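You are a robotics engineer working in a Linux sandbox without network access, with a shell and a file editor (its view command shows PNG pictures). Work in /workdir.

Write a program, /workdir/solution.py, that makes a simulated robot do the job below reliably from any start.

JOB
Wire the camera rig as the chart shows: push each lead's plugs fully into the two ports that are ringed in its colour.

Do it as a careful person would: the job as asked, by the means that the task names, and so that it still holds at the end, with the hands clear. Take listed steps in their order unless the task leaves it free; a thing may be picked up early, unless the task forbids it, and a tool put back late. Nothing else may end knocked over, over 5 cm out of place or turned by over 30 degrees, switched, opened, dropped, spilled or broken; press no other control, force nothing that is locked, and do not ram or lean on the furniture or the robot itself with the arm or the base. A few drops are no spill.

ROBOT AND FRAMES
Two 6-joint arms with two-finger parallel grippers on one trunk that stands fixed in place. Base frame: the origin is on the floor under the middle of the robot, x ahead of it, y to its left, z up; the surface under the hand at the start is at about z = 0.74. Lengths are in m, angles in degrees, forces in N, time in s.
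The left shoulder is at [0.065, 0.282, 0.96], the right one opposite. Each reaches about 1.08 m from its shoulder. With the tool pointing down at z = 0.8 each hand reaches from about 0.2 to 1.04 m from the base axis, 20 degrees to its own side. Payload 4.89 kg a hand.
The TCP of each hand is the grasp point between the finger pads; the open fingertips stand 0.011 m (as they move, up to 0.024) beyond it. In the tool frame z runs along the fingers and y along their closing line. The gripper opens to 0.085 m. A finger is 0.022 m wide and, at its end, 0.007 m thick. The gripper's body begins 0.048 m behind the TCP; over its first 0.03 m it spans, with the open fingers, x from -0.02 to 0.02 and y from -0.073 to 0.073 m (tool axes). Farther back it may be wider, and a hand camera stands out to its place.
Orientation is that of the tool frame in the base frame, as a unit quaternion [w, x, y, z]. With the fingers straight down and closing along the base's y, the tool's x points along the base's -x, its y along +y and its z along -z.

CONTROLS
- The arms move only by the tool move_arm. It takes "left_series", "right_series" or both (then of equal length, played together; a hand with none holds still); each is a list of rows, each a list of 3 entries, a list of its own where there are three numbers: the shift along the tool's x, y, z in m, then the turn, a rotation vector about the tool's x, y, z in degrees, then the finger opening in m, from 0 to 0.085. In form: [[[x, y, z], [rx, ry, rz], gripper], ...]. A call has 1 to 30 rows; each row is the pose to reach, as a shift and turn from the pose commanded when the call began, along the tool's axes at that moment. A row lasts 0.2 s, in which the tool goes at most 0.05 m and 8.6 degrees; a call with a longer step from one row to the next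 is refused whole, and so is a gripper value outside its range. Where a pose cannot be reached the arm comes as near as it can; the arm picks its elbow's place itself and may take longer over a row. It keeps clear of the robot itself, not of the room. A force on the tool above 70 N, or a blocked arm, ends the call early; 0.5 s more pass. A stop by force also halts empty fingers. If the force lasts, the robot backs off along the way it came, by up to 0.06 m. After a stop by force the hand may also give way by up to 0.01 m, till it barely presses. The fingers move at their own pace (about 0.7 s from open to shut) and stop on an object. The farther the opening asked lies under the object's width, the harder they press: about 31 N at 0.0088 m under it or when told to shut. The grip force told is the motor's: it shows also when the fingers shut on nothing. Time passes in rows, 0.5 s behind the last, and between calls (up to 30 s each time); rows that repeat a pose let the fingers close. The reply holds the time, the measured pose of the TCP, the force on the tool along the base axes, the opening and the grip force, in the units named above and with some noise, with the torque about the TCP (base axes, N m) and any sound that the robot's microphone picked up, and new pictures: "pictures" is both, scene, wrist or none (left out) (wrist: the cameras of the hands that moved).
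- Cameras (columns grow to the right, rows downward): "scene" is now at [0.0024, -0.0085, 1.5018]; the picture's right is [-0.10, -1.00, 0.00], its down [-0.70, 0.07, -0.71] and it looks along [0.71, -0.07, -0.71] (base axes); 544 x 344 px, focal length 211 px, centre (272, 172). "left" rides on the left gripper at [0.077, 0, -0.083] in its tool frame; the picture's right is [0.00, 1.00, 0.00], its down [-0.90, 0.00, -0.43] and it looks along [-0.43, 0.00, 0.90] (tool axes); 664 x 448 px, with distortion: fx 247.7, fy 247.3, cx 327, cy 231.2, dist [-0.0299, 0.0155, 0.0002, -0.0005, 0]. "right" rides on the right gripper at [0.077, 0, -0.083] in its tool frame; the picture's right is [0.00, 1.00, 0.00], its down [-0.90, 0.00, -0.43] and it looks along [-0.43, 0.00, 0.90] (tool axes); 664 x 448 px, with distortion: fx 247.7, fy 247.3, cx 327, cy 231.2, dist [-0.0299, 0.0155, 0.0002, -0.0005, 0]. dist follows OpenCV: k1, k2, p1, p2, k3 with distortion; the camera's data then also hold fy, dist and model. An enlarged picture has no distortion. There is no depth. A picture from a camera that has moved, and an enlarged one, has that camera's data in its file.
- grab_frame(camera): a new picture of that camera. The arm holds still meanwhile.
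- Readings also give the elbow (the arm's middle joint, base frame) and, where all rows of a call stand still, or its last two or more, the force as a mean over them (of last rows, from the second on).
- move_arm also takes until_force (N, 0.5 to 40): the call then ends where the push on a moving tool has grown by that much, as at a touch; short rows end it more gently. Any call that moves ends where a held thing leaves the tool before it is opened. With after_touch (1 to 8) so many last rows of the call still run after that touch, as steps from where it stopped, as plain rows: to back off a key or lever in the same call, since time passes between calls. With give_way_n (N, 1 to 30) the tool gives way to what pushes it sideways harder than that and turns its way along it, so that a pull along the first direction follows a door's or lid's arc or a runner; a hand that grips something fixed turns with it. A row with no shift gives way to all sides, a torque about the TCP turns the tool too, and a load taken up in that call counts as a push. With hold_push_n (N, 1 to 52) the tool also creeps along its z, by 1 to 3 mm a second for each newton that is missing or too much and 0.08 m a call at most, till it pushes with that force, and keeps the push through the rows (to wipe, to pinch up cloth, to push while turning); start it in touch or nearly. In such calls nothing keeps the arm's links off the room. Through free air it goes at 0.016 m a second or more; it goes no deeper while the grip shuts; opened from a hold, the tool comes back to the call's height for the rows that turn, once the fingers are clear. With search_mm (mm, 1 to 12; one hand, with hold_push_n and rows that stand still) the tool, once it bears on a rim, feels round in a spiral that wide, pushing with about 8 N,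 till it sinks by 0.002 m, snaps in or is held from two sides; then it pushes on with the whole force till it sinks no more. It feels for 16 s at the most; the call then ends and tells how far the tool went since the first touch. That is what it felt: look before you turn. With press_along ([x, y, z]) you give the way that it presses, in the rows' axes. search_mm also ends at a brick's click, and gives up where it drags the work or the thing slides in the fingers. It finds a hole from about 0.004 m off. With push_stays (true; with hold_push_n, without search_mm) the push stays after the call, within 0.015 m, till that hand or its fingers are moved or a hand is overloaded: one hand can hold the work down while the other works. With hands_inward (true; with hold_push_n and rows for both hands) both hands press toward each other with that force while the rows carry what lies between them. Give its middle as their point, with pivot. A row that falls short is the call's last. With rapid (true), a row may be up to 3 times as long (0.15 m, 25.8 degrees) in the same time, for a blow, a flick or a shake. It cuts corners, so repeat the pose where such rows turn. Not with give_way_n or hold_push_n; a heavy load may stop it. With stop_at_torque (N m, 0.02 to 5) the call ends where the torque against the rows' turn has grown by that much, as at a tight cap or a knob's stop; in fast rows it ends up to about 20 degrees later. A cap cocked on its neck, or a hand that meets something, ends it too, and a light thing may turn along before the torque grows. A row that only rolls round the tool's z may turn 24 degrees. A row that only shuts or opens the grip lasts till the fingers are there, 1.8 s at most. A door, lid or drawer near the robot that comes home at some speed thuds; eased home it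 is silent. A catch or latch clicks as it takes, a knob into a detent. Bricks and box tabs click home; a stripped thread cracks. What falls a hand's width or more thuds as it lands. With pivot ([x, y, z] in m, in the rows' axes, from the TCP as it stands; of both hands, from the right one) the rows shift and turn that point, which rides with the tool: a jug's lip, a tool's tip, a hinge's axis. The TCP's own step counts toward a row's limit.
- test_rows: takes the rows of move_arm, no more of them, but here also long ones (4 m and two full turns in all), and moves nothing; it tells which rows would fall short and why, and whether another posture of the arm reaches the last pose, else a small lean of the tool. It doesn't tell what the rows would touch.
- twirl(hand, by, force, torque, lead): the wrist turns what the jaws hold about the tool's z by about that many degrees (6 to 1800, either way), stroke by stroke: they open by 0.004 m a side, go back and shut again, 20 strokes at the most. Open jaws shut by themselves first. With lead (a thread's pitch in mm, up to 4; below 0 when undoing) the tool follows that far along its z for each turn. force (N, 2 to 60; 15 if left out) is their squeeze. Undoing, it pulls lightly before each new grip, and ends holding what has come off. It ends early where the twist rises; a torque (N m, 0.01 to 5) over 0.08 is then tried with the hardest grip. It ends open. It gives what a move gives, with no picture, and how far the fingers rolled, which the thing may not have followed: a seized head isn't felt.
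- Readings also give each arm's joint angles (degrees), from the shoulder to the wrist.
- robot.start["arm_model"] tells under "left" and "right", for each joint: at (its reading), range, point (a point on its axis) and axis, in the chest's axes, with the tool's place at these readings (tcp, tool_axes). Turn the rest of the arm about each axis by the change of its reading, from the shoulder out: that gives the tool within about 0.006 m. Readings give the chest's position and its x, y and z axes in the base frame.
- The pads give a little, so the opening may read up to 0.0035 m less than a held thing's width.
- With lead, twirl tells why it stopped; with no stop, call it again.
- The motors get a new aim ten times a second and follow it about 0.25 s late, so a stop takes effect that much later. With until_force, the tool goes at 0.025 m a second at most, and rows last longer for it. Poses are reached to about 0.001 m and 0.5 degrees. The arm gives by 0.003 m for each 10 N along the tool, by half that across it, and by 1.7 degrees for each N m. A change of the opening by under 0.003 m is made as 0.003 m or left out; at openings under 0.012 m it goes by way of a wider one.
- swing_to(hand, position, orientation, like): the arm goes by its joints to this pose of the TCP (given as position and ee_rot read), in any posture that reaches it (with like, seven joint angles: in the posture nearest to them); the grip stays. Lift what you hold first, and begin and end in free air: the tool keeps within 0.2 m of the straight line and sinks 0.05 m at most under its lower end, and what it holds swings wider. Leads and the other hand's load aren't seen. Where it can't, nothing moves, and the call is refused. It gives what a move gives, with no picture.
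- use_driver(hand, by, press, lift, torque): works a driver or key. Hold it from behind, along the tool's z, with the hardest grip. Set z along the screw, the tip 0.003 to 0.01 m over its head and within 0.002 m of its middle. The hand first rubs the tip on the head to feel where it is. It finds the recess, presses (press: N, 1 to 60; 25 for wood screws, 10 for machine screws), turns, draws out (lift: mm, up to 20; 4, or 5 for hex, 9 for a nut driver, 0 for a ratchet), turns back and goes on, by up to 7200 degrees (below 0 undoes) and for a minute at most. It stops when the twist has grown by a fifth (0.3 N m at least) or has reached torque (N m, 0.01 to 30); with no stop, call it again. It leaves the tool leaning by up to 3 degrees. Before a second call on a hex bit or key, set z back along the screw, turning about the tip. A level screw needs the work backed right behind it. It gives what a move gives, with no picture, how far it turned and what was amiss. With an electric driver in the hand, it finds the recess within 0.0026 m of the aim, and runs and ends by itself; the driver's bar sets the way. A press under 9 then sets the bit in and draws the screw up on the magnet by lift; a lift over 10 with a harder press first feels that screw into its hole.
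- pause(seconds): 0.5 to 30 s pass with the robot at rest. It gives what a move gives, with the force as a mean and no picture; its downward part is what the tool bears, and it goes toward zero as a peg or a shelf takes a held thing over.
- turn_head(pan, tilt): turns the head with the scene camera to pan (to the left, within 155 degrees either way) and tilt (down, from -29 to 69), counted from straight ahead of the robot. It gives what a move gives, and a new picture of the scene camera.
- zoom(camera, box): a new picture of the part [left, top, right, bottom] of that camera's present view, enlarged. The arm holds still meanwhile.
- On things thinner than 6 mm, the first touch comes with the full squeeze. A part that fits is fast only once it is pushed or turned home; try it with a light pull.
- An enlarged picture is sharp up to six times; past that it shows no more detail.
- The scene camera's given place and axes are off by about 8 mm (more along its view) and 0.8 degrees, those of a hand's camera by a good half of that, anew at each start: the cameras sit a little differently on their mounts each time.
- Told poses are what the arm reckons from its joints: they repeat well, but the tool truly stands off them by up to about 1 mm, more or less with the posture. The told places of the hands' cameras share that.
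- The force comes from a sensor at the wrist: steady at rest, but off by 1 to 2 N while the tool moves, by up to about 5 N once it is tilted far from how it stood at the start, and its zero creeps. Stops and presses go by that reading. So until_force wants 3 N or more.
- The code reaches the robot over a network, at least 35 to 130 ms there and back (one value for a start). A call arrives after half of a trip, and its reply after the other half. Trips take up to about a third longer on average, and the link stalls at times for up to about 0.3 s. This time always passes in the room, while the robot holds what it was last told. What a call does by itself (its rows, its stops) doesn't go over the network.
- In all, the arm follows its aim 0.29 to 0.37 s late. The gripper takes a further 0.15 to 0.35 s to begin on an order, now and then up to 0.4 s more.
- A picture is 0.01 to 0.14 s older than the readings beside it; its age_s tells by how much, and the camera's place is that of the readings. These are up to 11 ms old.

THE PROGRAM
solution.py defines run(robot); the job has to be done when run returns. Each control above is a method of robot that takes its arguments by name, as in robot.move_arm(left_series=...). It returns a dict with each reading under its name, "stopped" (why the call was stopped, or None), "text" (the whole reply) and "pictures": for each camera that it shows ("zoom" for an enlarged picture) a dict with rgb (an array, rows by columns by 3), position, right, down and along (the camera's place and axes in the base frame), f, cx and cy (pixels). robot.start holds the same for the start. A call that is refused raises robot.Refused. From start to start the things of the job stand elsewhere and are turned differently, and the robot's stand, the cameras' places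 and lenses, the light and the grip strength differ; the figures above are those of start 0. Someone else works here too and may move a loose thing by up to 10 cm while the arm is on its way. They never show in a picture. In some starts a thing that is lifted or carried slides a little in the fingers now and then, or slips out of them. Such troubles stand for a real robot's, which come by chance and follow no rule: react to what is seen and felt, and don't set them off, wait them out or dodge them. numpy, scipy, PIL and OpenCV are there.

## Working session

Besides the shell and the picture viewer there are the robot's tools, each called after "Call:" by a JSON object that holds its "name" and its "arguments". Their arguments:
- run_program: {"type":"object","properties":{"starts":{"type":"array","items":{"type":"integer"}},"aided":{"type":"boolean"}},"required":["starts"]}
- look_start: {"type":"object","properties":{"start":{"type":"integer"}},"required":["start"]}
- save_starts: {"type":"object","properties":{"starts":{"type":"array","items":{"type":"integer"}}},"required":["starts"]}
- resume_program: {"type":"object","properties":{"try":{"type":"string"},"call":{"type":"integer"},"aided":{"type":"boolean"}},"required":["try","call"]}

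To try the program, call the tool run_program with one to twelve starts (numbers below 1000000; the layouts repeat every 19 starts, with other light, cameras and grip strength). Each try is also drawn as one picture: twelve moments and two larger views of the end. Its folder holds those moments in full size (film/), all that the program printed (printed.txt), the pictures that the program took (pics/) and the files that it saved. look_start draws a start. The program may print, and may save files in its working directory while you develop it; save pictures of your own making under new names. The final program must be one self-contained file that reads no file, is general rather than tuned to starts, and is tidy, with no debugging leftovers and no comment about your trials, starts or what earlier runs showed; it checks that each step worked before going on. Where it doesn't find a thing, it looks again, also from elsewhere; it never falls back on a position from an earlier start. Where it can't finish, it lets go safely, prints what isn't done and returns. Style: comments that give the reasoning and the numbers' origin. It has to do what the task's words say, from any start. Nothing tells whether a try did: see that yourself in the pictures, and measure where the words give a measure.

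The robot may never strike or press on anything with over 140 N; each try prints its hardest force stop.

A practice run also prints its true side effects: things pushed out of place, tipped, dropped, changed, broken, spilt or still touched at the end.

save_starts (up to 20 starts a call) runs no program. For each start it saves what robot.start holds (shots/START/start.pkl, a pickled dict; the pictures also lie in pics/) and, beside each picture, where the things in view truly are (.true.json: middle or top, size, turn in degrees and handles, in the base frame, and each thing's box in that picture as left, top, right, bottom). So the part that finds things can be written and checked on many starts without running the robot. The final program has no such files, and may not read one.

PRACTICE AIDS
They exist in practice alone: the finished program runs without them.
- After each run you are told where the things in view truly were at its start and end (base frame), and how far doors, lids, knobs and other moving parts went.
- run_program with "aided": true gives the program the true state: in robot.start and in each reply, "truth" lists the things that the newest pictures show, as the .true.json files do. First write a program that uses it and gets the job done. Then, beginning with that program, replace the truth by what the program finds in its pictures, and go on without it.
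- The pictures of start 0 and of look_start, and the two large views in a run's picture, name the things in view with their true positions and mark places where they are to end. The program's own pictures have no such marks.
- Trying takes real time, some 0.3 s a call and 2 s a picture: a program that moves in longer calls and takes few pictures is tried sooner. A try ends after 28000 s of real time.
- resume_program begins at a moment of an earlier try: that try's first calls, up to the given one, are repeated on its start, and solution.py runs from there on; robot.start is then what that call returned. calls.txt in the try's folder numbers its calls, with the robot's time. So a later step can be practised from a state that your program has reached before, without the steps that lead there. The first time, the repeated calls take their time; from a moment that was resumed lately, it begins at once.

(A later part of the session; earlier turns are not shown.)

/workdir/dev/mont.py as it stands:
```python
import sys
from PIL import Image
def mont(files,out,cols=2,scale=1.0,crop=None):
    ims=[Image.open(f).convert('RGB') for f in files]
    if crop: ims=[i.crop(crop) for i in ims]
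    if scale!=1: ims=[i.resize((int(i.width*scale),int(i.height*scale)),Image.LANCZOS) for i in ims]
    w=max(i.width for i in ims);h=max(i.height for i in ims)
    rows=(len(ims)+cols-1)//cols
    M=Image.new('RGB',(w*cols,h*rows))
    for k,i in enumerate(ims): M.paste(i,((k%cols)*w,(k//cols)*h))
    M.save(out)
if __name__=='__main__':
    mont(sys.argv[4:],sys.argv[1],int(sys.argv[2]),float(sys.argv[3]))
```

```bash
cd /workdir; cut -c1-230 runs/009_start0/log.txt
```

```text
  27.3 #19 calibrate [6 8 7 7 8 6 7 5 7 6 7 6] [8, 9, 12, 11, 9, 8, 11, 12] 1.0 nudges 1.7 {'left': array([-1.  ,  0.82, -7.95,  0.66,  0.01, -0.07]), 'right': array([-3.56,  1.06, -3.26,  0.57, -0.34,  0.41])}
  27.3 #19 rig [ 0.752  -0.0407  0.7812] -1.41 {'redh': [0.0, -109.9, -0.1], 'redd': [114.0, -32.0, 6.0], 'orah': [-0.0, -22.0, -0.0], 'orad': [114.0, -91.9, 11.9], 'yelh': [0.0, 22.0, 0.0], 'yeld': [114.0, 91.9, 12.0], 'greh': [-
  30.8 #21 side left [[0.767, 0.558, 0.781], [0.069, 0.998, 0.0]]
  33.4 #23 side right [[0.738, -0.624, 0.781], [-0.008, -1.0, 0.0]]
  33.4 #23 owners {'yellow': 'left', 'blue': 'left', 'purple': 'left', 'red': 'right', 'orange': 'right', 'green': 'right'}
  34.8 #26 lying purple mid [0.6556 0.2283 0.7504] rig [-103.  267.] tail -2 pitch -5 roll 0 share 0.99
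  34.8 #26 grasp tilt 50 back 19.0 spare 4.1 depth 0.00
  37.4 #28 lying2 purple mid [0.6553 0.2283 0.7499] rig [-103.  267.] tail -3 pitch -1 roll 0 share 0.99
  37.4 #28 grasp tilt 50 back 19.0 spare 4.1 depth 0.00
  40.7 #30 descent short 0.2 miss [ 0.6 -0.3  0.2] [1.  0.  0.5]
  52.1 #36 register [3, 2] 5 rig mm/deg [ 0.18 -0.27 -0.01] nudges [-0.1  0.3  0.9 -0.2 -0.  -0.4  1.  -0.3 -0.   0.2  0.5  0.2]
  52.1 #36 sight ('purple', 'device') share 0.97 moved in hand [ 0.  -0.3 -0.3] [-0.  1.  0.] y -0.3
  55.3 #38   push left 11.3 off [-0.34 -0.85] F [0. 0. 0.] turn 0.14 
  56.6 #39   push left 8.3 off [0.33 0.02] F [0.2 0.  2.2] turn 0.19 
  57.9 #40   push left 6.7 off [-0.14 -0.08] F [0.  0.6 6.1] turn 0.20 
  59.2 #41   push left 5.0 off [-0.15  0.17] F [-1.4  2.  10.3] turn 0.75 
  60.5 #42   push left 4.2 off [0.07 0.15] F [-1.1 -0.3 14. ] turn 0.17 
  61.8 #43    call left 3 None ['heard: snap'] F [ 1.5 -0.9 14.2] gap 0.0119
  61.8 #43   push left -0.3 off [-0.01 -0.02] F [ 1.5  0.  14.1] turn 0.26 snap
  64.4 #45 pull 0.002 0.1 [-0.8 -0.1 -6.1]
  65.7 #46 pull 0.004 1.4 [ -2.7  -0.2 -10.4]
  72.0 #52 lying yellow mid [0.6576 0.2706 0.7508] rig [-102.  309.] tail -3 pitch 12 roll 0 share 0.97
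  72.0 #52 grasp tilt 50 back 19.0 spare 4.1 depth 0.00
  75.1 #54 lying2 yellow mid [0.6573 0.2702 0.7494] rig [-103.  309.] tail -3 pitch 8 roll 0 share 0.70
  75.1 #54 grasp tilt 50 back 19.0 spare 4.1 depth 0.00
  78.5 #56 descent short 0.0 miss [ 0.3 -0.3  0. ] [ 1.6 -0.2  1. ]
  87.5 #62 register [3, 3] 6 rig mm/deg [ 0.06  0.29 -0.09] nudges [-0.1  0.6  0.8 -0.2  0.  -0.   1.  -0.4  0.1  0.4  0.6  0.1]
  87.5 #62 sight ('yellow', 'device') share 0.87 moved in hand [-1.7 -0.4 -0.9] [-0.  -7.8 -0. ] y -0.4
  90.8 #64   push left 15.3 off [ 0.15 -0.12] F [0. 0. 0.] turn 0.25 
  92.1 #65   push left 12.1 off [-0.25 -0.39] F [0.3 1.2 0.1] turn 0.37 
  93.4 #66   push left 9.8 off [ 0.1  -0.18] F [0.2 0.1 3.3] turn 0.19 
  94.7 #67   push left 5.8 off [-0.07  0.05] F [-0.1 -1.4  4.3] turn 0.14 
  96.0 #68   push left 5.0 off [-0.27 -0.05] F [-0.7  1.   9.3] turn 0.14 
  97.2 #69   push left 3.9 off [-0.25  0.05] F [-2.3  0.2 13.8] turn 0.24 
  98.5 #70    call left 3 None ['heard: snap'] F [-1.7 -1.5 14. ] gap 0.0119
  98.5 #70   push left -0.5 off [0.23 0.02] F [-0.6 -0.8 13.7] turn 0.21 snap
 101.1 #72 pull 0.002 0.1 [-0.3 -0.4 -5.8]
 102.4 #73 pull 0.004 1.4 [ -1.8  -0.4 -10.1]
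 108.6 #79 lying blue mid [0.6625 0.3506 0.7562] rig [-100.  389.] tail -3 pitch 1 roll 7 share 1.00
 108.6 #79 grasp tilt 50 back 19.0 spare 3.9 depth 0.95
 111.5 #81 lying2 blue mid [0.6623 0.3523 0.7508] rig [-100.  391.] tail -4 pitch -2 roll 3 share 0.91
 111.5 #81 grasp tilt 45 back 23.0 spare 7.4 depth 1.24
 114.9 #83 descent short 0.9 miss [ 0.6 -0.7  0.9] [0.4 0.5 0.3]
 124.5 #89 register [2, 2] 4 rig mm/deg [-0.27  0.62 -0.2 ] nudges [-0.   0.4  0.8 -0.2  0.1  0.1  0.9 -0.2 -0.1  0.1  0.5  0.1]
 124.5 #89 sight ('blue', 'device') share 0.92 moved in hand [-0.3 -0.3 -0.2] [ 0.  3. -0.] y -0.3
 127.7 #91   push left 10.2 off [0.18 0.08] F [0. 0. 0.] turn 0.08 
 129.0 #92   push left 7.6 off [-0.3   0.18] F [-0.1  0.4  3.5] turn 0.18 
 130.3 #93   push left 6.3 off [-0.22  0.18] F [-0.9  0.7  8.2] turn 0.53 
 131.6 #94   push left 4.5 off [-0.53  0.11] F [-0.6  1.  11.7] turn 0.07 
 132.9 #95    call left 3 None ['heard: snap'] F [-1.3 -2.1 10.6] gap 0.0161
 132.9 #95   push left -0.2 off [ 0.15 -0.32] F [-0.8 -0.8 10.5] turn 0.10 snap
 135.5 #97 pull 0.002 0.1 [ 0.8  0.  -3.2]
 136.8 #98 pull 0.004 0.9 [ -1.    0.  -10.1]
 144.4 #104 lying red mid [ 0.6384 -0.316   0.748 ] rig [-105. -279.] tail 4 pitch 11 roll 1 share 0.97
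 144.4 #104 grasp tilt 50 back 19.0 spare 4.1 depth 0.00
 147.4 #106 lying2 red mid [ 0.639  -0.3165  0.7506] rig [-105. -280.] tail 2 pitch -3 roll 0 share 1.00
 147.4 #106 grasp tilt 50 back 19.0 spare 4.1 depth 0.01
 150.9 #108 descent short 0.4 miss [0.  0.  0.4] [ 1.   0.9 -0.5]
 162.2 #114 register [3, 2] 5 rig mm/deg [ 0.09 -0.46  0.23] nudges [-0.6  0.1 -0.5 -0.  -0.2  0.1  0.5 -0.8 -0.2  0.5  0.4  0. ]
 162.2 #114 sight ('red', 'device') share 0.97 moved in hand [ 0.7 -0.1 -0.5] [ 0.   3.6 -0. ] y -0.1
 165.4 #116   push left 11.6 off [ 0.19 -0.03] F [0. 0. 0.] turn 0.24 
 166.7 #117   push left 8.9 off [-0.18 -0.13] F [-0.3  0.4  3.3] turn 0.36 
 168.0 #118   push left 7.4 off [-0.2   0.01] F [-0.3 -0.5  7.1] turn 0.26 
 169.3 #119   push left 5.7 off [-0.17  0.01] F [-1.3 -0.6  8.8] turn 0.44 
 170.6 #120   push left 4.6 off [-0.1  -0.06] F [-2.4 -1.  14.3] turn 0.18 
 171.9 #121    call right 3 None ['heard: snap'] F [ 1.  -1.2 15.1] gap 0.0119
 171.9 #121   push left 0.4 off [-0.18 -0.03] F [ 0.9 -1.7 14.3] turn 0.26 snap
 178.0 #127 lying orange mid [ 0.6423 -0.3983  0.7519] rig [-101. -361.] tail -0 pitch 13 roll 1 share 1.00
 178.0 #127 grasp tilt 50 back 19.0 spare 4.1 depth 0.00
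 181.0 #129 lying2 orange mid [ 0.6424 -0.3985  0.7508] rig [-100. -361.] tail 2 pitch -1 roll 0 share 0.98
 181.0 #129 grasp tilt 50 back 19.0 spare 4.1 depth 0.00
 184.5 #131 descent short -0.2 miss [ 0.3  0.6 -0.2] [ 2.1  1.  -0.1]
 194.8 #137 register [3, 2] 5 rig mm/deg [-0.15 -0.29  0.08] nudges [-0.5 -0.1 -0.6  0.  -0.1  0.3  0.6 -0.9 -0.1  0.7  0.5  0.1]
 194.8 #137 sight ('orange', 'device') share 0.97 moved in hand [-0.2 -0.   0.2] [-0.   1.8 -0. ] y -0.0
 198.0 #139   push left 16.3 off [ 0.43 -0.16] F [0. 0. 0.] turn 0.28 
 199.3 #140   push left 12.3 off [-0.63 -0.25] F [ 1.  -0.9  1. ] turn 0.46 
 200.6 #141   push left 10.0 off [-0.1  -0.14] F [-2.5 -1.3  5.1] turn 0.39 
 201.8 #142   push left 6.4 off [-0.43 -0.09] F [-0.1 -1.5  5.7] turn 0.27 
 203.2 #143   push left 5.6 off [-0.2   0.01] F [-2.5 -2.2 10. ] turn 0.39 
 204.4 #144   push left 4.5 off [-0.4  -0.51] F [-0.6 -0.2 13.9] turn 0.63 
 205.7 #145    call right 3 None ['heard: snap'] F [-0.6  1.4 14.4] gap 0.0119
 205.7 #145   push left 0.3 off [-0.05 -0.05] F [-0.1  0.6 13.5] turn 0.14 snap
 211.9 #151 lying green mid [ 0.6441 -0.4392  0.7546] rig [ -98. -401.] tail 3 pitch -2 roll 6 share 0.97
 211.9 #151 grasp tilt 50 back 23.0 spare 8.0 depth 0.58
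 214.5 #153 lying2 green mid [ 0.6438 -0.4407  0.7502] rig [ -98. -402.] tail 3 pitch -2 roll 2 share 0.92
 214.5 #153 grasp tilt 50 back 23.0 spare 8.0 depth 0.00
 218.0 #155 descent short 0.1 miss [ 0.3 -0.1  0.1] [0.6 0.6 0.4]
 227.4 #161 register [2, 2] 4 rig mm/deg [ 0.1   0.17 -0.09] nudges [-0.6 -0.6 -0.3  0.2 -0.2  0.1  0.6 -1.  -0.2  0.8  0.4  0.1]
 227.4 #161 sight ('green', 'device') share 0.98 moved in hand [ 0.9 -0.1 -0.4] [ 0.   2.4 -0. ] y -0.1
 230.6 #163   push left 10.2 off [-0.07  0.39] F [0. 0. 0.] turn 0.51 
 231.8 #164   push left 8.4 off [-0.52  0.17] F [-1.2  1.9  3.8] turn 0.29 
 233.1 #165   push left 7.2 off [-0.37  0.13] F [-4.   0.6  8. ] turn 0.53 
 234.4 #166   push left 5.6 off [ 0.05 -0.06] F [-1.8  0.4 10.8] turn 0.20 
 235.7 #167    call right 3 None ['heard: snap'] F [ 0.6  0.2 10.6] gap 0.0161
 235.7 #167   push left 0.4 off [-0.36 -0.04] F [-0.1  0.1 10.4] turn 0.50 snap
```

```bash
cd /workdir; ls runs/009_start0/pics/*zoom.png | tail -3; python3 dev/mont.py dev/m1.png 2 1.4 $(ls runs/009_start0/pics/*zoom.png | tail -4); ls runs/009_start0/film
```

```text
runs/009_start0/pics/192_zoom.png
runs/009_start0/pics/204_zoom.png
runs/009_start0/pics/206_zoom.png
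00_0s.png
01_16s.png
02_33s.png
03_54s.png
04_70s.png
05_88s.png
06_105s.png
07_125s.png
08_147s.png
09_178s.png
10_214s.png
11_246s.png
```

View /workdir/dev/m1.png

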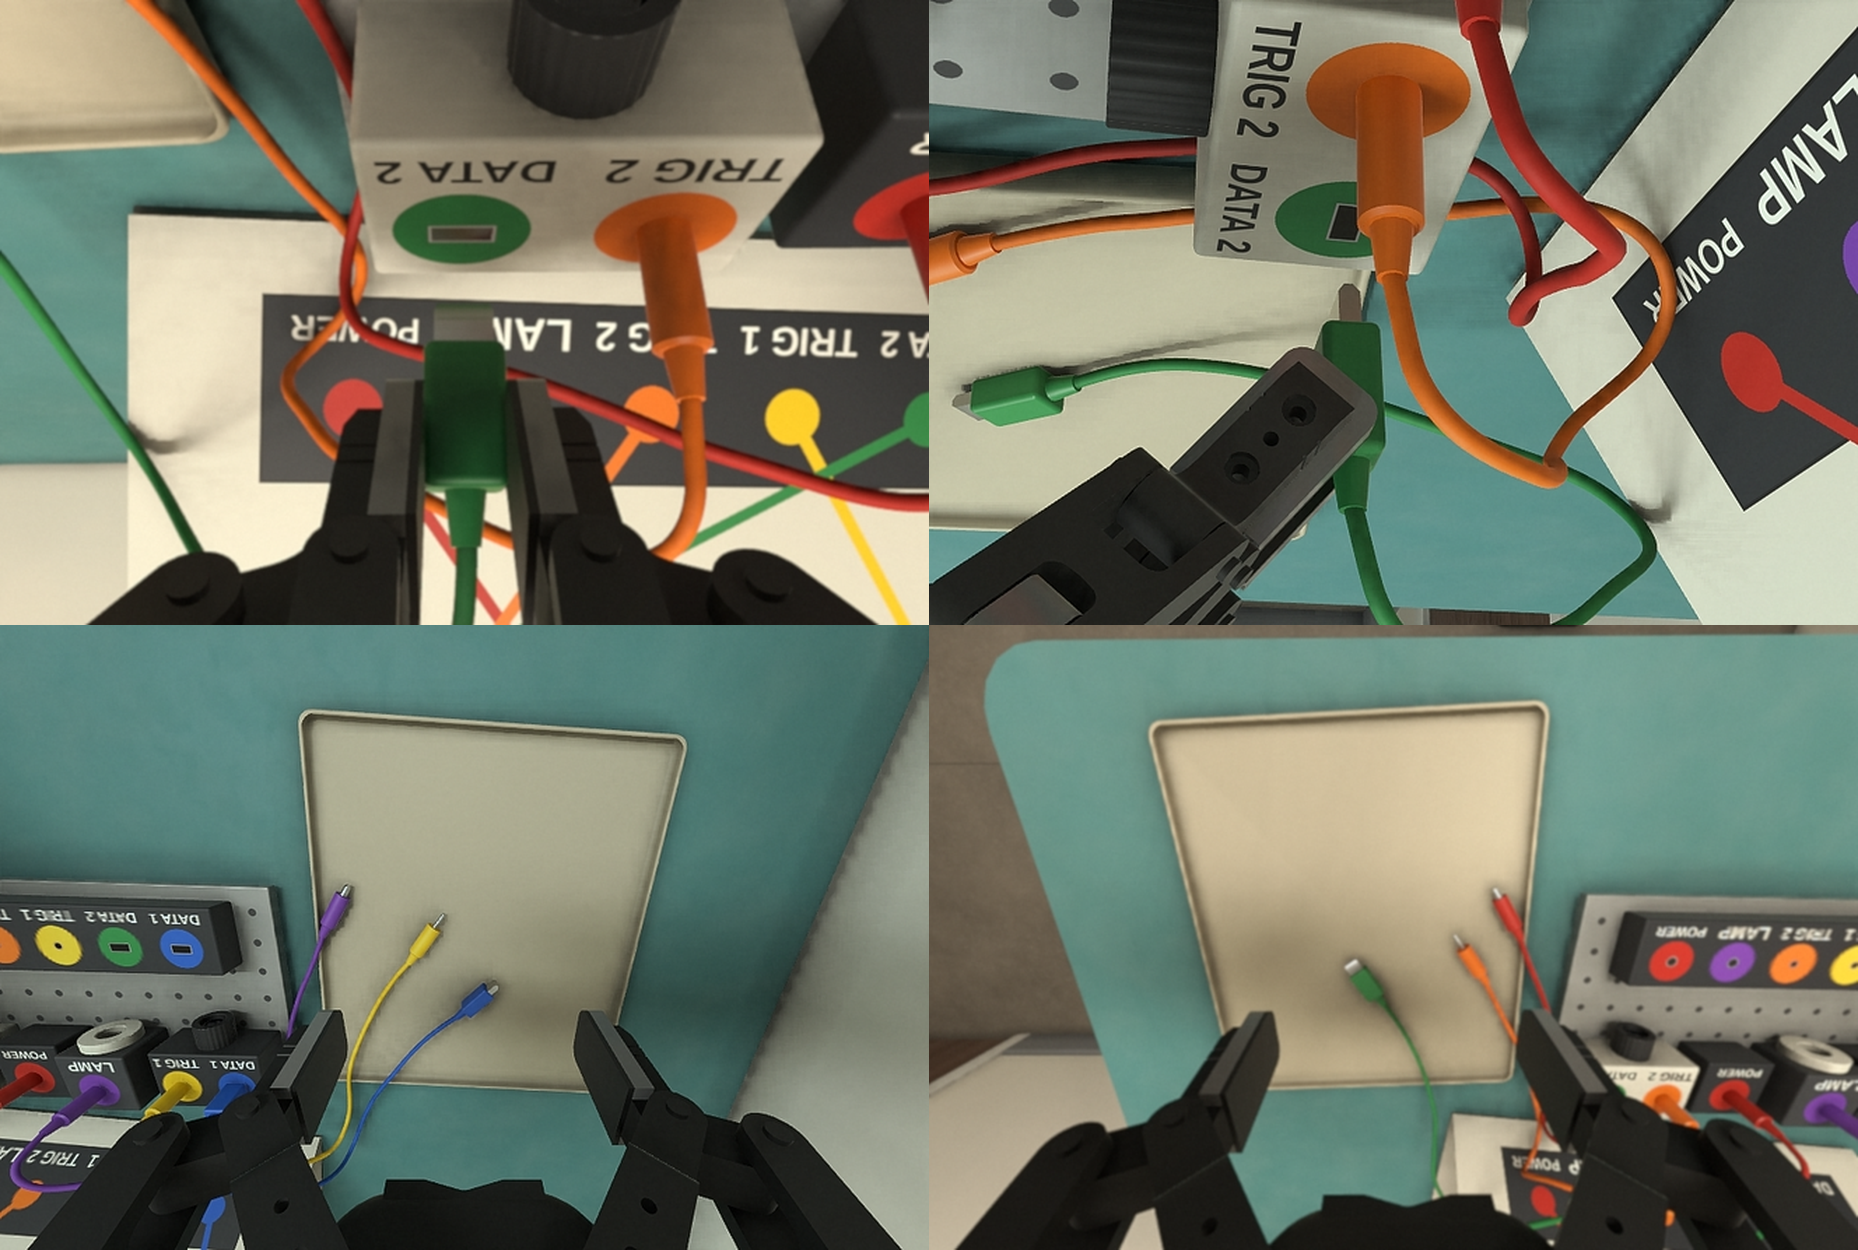

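```bash
cd /workdir; head -12 runs/009_start0/calls.txt | cut -c1-150; tail -6 runs/009_start0/calls.txt | cut -c1-150; python3 -c "
import pickle; d=pickle.load(open('runs/009_start0/replies.pkl','rb')); print(d['states'].keys())"
```

```text
1 0.1 s zoom
2 2.9 s move_arm
3 3.0 s zoom
4 5.3 s move_arm
5 5.5 s zoom
6 8.4 s move_arm
7 8.5 s zoom
8 11.4 s move_arm
9 11.5 s zoom
10 13.8 s move_arm
11 16.3 s move_arm
12 16.5 s zoom
169 238.3 s move_arm
170 239.6 s move_arm
171 243.7 s move_arm
172 243.8 s zoom
173 246.2 s move_arm
174 246.3 s zoom
dict_keys([23, 49, 76, 101, 124, 148, 170, 174])
```

```bash
cd /workdir && ls -la . src dev runs && wc -l src/*.py && cat build.py && cat dev/hooks.py && cat dev/m1.py
```

```text
.:
total 104
drwxr-xr-x  8 agent agent  4096 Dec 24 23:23 .
drwxr-xr-x 22 root  root   4096 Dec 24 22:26 ..
-rw-r--r--  1 agent agent   828 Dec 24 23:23 build.py
drwxr-xr-x  2 agent agent  4096 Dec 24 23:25 dev
drwxr-xr-x  2 agent agent  4096 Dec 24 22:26 pics
drwxr-xr-x 10 agent agent  4096 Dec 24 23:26 runs
drwxr-xr-x 21 agent agent  4096 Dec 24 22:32 shots
-rw-r--r--  1 agent agent 69282 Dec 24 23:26 solution.py
drwxr-xr-x  2 agent agent  4096 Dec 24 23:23 src
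drwxr-xr-x  3 agent agent  4096 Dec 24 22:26 start0

dev:
total 5412
drwxr-xr-x 2 agent agent    4096 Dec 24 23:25 .
drwxr-xr-x 8 agent agent    4096 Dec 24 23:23 ..
-rw-r--r-- 1 agent agent    3278 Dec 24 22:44 base.py
-rw-r--r-- 1 agent agent   26385 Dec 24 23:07 c2.pkl
-rw-r--r-- 1 agent agent    1230 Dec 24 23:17 cal0.pkl
-rw-r--r-- 1 agent agent    1854 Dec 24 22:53 col.py
-rw-r--r-- 1 agent agent    2281 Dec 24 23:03 dim.py
-rw-r--r-- 1 agent agent     647 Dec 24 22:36 e1.py
-rw-r--r-- 1 agent agent    1274 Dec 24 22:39 e2.py
-rw-r--r-- 1 agent agent     640 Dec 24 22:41 e3.py
-rw-r--r-- 1 agent agent    1631 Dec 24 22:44 e4.py
-rw-r--r-- 1 agent agent    1507 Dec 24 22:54 e5.py
-rw-r--r-- 1 agent agent    3023 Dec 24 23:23 hooks.py
-rw-r--r-- 1 agent agent 2326070 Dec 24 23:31 m1.png
-rw-r--r-- 1 agent agent     754 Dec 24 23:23 m1.py
-rw-r--r-- 1 agent agent 2478695 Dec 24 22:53 m2.png
-rw-r--r-- 1 agent agent     593 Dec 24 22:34 mont.py
-rw-r--r-- 1 agent agent  604512 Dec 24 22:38 obs.pkl
-rw-r--r-- 1 agent agent    3228 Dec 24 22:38 rigm.py
-rw-r--r-- 1 agent agent    1221 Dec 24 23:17 t1.py
-rw-r--r-- 1 agent agent    1552 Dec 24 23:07 t2.py
-rw-r--r-- 1 agent agent    1706 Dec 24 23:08 t3.py
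-rw-r--r-- 1 agent agent    1955 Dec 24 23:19 t4.py
-rw-r--r-- 1 agent agent    2627 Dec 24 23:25 t5.py
-rw-r--r-- 1 agent agent    1129 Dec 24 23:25 t6.py
-rw-r--r-- 1 agent agent    2523 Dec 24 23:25 t7.py
-rw-r--r-- 1 agent agent     983 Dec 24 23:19 t_vis.py
-rw-r--r-- 1 agent agent    1403 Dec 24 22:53 wall.py

runs:
total 40
drwxr-xr-x 10 agent agent 4096 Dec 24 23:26 .
drwxr-xr-x  8 agent agent 4096 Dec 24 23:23 ..
drwxr-xr-x  3 agent agent 4096 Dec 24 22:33 002_start1
drwxr-xr-x  4 agent agent 4096 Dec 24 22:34 003_start0
drwxr-xr-x  4 agent agent 4096 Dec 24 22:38 004_start0
drwxr-xr-x  4 agent agent 4096 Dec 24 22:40 005_start0
drwxr-xr-x  4 agent agent 4096 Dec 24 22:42 006_start0
drwxr-xr-x  4 agent agent 4096 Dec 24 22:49 007_start0
drwxr-xr-x  4 agent agent 4096 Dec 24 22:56 008_start0
drwxr-xr-x  4 agent agent 4096 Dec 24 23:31 009_start0

src:
total 80
drwxr-xr-x 2 agent agent  4096 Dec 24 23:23 .
drwxr-xr-x 8 agent agent  4096 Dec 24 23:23 ..
-rw-r--r-- 1 agent agent  5681 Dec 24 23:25 a_head.py
-rw-r--r-- 1 agent agent 26710 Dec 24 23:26 b_vision.py
-rw-r--r-- 1 agent agent 13194 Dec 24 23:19 c_motion.py
-rw-r--r-- 1 agent agent 19919 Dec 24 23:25 d_job.py
  149 src/a_head.py
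  497 src/b_vision.py
  244 src/c_motion.py
  363 src/d_job.py
 1253 total
"""python3 build.py final | python3 build.py dev/main.py [run call]"""
import sys,glob,pickle,zlib,base64,re
src=''.join(open(f).read() for f in sorted(glob.glob('/workdir/src/[a-e]_*.py')))
if sys.argv[1]=='final':
    src=''.join(l for l in src.splitlines(True) if not l.rstrip().endswith('#DEV'))
else:
    src+='\n'+open('/workdir/dev/hooks.py').read()
    if len(sys.argv)>2:
        d=pickle.load(open(glob.glob('/workdir/runs/%03d_*/replies.pkl'%int(sys.argv[2]))[0],'rb')); n=int(sys.argv[3])
        reading=[r for name,kw,r in d['replies'][:n] if 'left_position' in r][-1]
        src+='BLOB=%r\n'%base64.b64encode(zlib.compress(pickle.dumps(dict(start=d['start'],state=d['states'][n],reading=reading))))
    src+=open(sys.argv[1]).read()
open('/workdir/solution.py','w').write(src); compile(src,'solution.py','exec')
import pickle, time, base64, zlib, traceback
DEV_ORDER = 1
REPLIES = []
LOG = open("log.txt", "w") if __name__ != "replay" else None
def note(*a):
    line = "%6.1f #%d " % (CLOCK[0], len(REPLIES)) + " ".join(str(x) for x in a)
    if LOG: LOG.write(line + "\n"); LOG.flush()
    else: print(line)
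CLOCK = [0.0]
def told(hand, reply, poses):
    CLOCK[0] = reply["clock"]
    extra = [l for l in reply["text"].split("\n") if not l.startswith(("left_", "right_", "chest", "head", "clock", "left joints allow", "right joints allow"))]
    if reply["stopped"] or extra: note("   call", hand.side, len(poses), reply["stopped"], extra, "F", hand.force, "gap", hand.gap)
def keep(*a): pass
def describe(job, pose):
    m = pose.place(-UP * BODY / 2); l = job.rig.pose.local(m)
    return "mid %s rig %s tail %.0f pitch %.0f roll %.0f" % (m.round(4), (l[:2] * 1000).round(), heading(-pose.R[:, 2]), np.degrees(np.arcsin(pose.R[2, 2])), np.degrees(np.arcsin(abs(pose.R[2, 1]))))
def dev_pull(job, hand, key): pass
class Recorder:
    def __init__(s, robot):
        s._r = robot; s.start = robot.start; s.Refused = robot.Refused
    def __getattr__(s, name):
        f = getattr(s._r, name)
        def call(**kw):
            r = f(**kw)
            REPLIES.append((name, kw, {**r, "pictures": {c: {k: v for k, v in p.items() if k != "rgb"} for c, p in r.get("pictures", {}).items()}}))
            return r
        return call
def state_of(job):
    return dict(rig=vars(job.rig).copy(), frame=job.room.frame, sides=dict(job.room.sides), owners={c: h.side for c, h in job.owners.items()},
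                hands={h.side: dict(aim=h.aim, opening=h.opening, mount_error=h.mount_error) for h in job.hands})
def plain(o):
    if isinstance(o, Pose): return ("POSE", o.p, o.R)
    if isinstance(o, dict): return {k: plain(v) for k, v in o.items()}
    if isinstance(o, set): return set(o)
    return o
def unplain(o):
    if isinstance(o, tuple) and len(o) == 3 and isinstance(o[0], str) and o[0] == "POSE": return Pose(o[1], o[2])
    if isinstance(o, dict): return {k: unplain(v) for k, v in o.items()}
    return o
STATES = {}
def snapshot(job): STATES[len(REPLIES)] = plain(state_of(job))
def restore(robot, blob):
    d = pickle.loads(zlib.decompress(base64.b64decode(blob))); st = unplain(d["state"])
    now = robot.start; start = d["start"]
    for p in start["pictures"].values(): p["rgb"] = np.zeros(p["rgb"], np.uint8)
    robot.start = start
    job = Job(robot); rig = Rig.__new__(Rig); vars(rig).update(st["rig"]); job.set_rig(rig)
    job.room.frame = st["frame"]; job.room.sides = st["sides"]
    job.owners = {c: job.hands[s == "right"] for c, s in st["owners"].items()}
    for h in job.hands: vars(h).update(st["hands"][h.side]); h.read(d["reading"])
    return job
def dump(robot):
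    if LOG:
        start = {**robot.start, "pictures": {c: {**p, "rgb": p["rgb"].shape} for c, p in robot.start["pictures"].items()}}
        pickle.dump(dict(start=start, replies=REPLIES, states=STATES), open("replies.pkl", "wb"))
def dev_pull(job, hand, key):
    if key[0] in ("purple","yellow","blue"):
        z0=hand.pose.p[2]; a=hand.aim; f0=hand.force
        for up in (0.002,0.004):
            hand.send([a.shifted(UP*up)]*3); note("pull",up,round((hand.pose.p[2]-z0)*1000,2),hand.force-f0)
        hand.send([a]*2)
def run(robot):
    global DEV_ORDER
    robot=Recorder(robot)
    try:
        job=Job(robot); job.survey(); job.share_leads(); snapshot(job)
        for c in ("purple","yellow","blue","red","orange","green"):
            DEV_ORDER=-1 if c in("purple","red","orange") else 1
            job.wire((c,"device")); snapshot(job)
        for h in job.hands: job.overview(h)
        snapshot(job)
    except Exception: note(traceback.format_exc())
    dump(robot)
```

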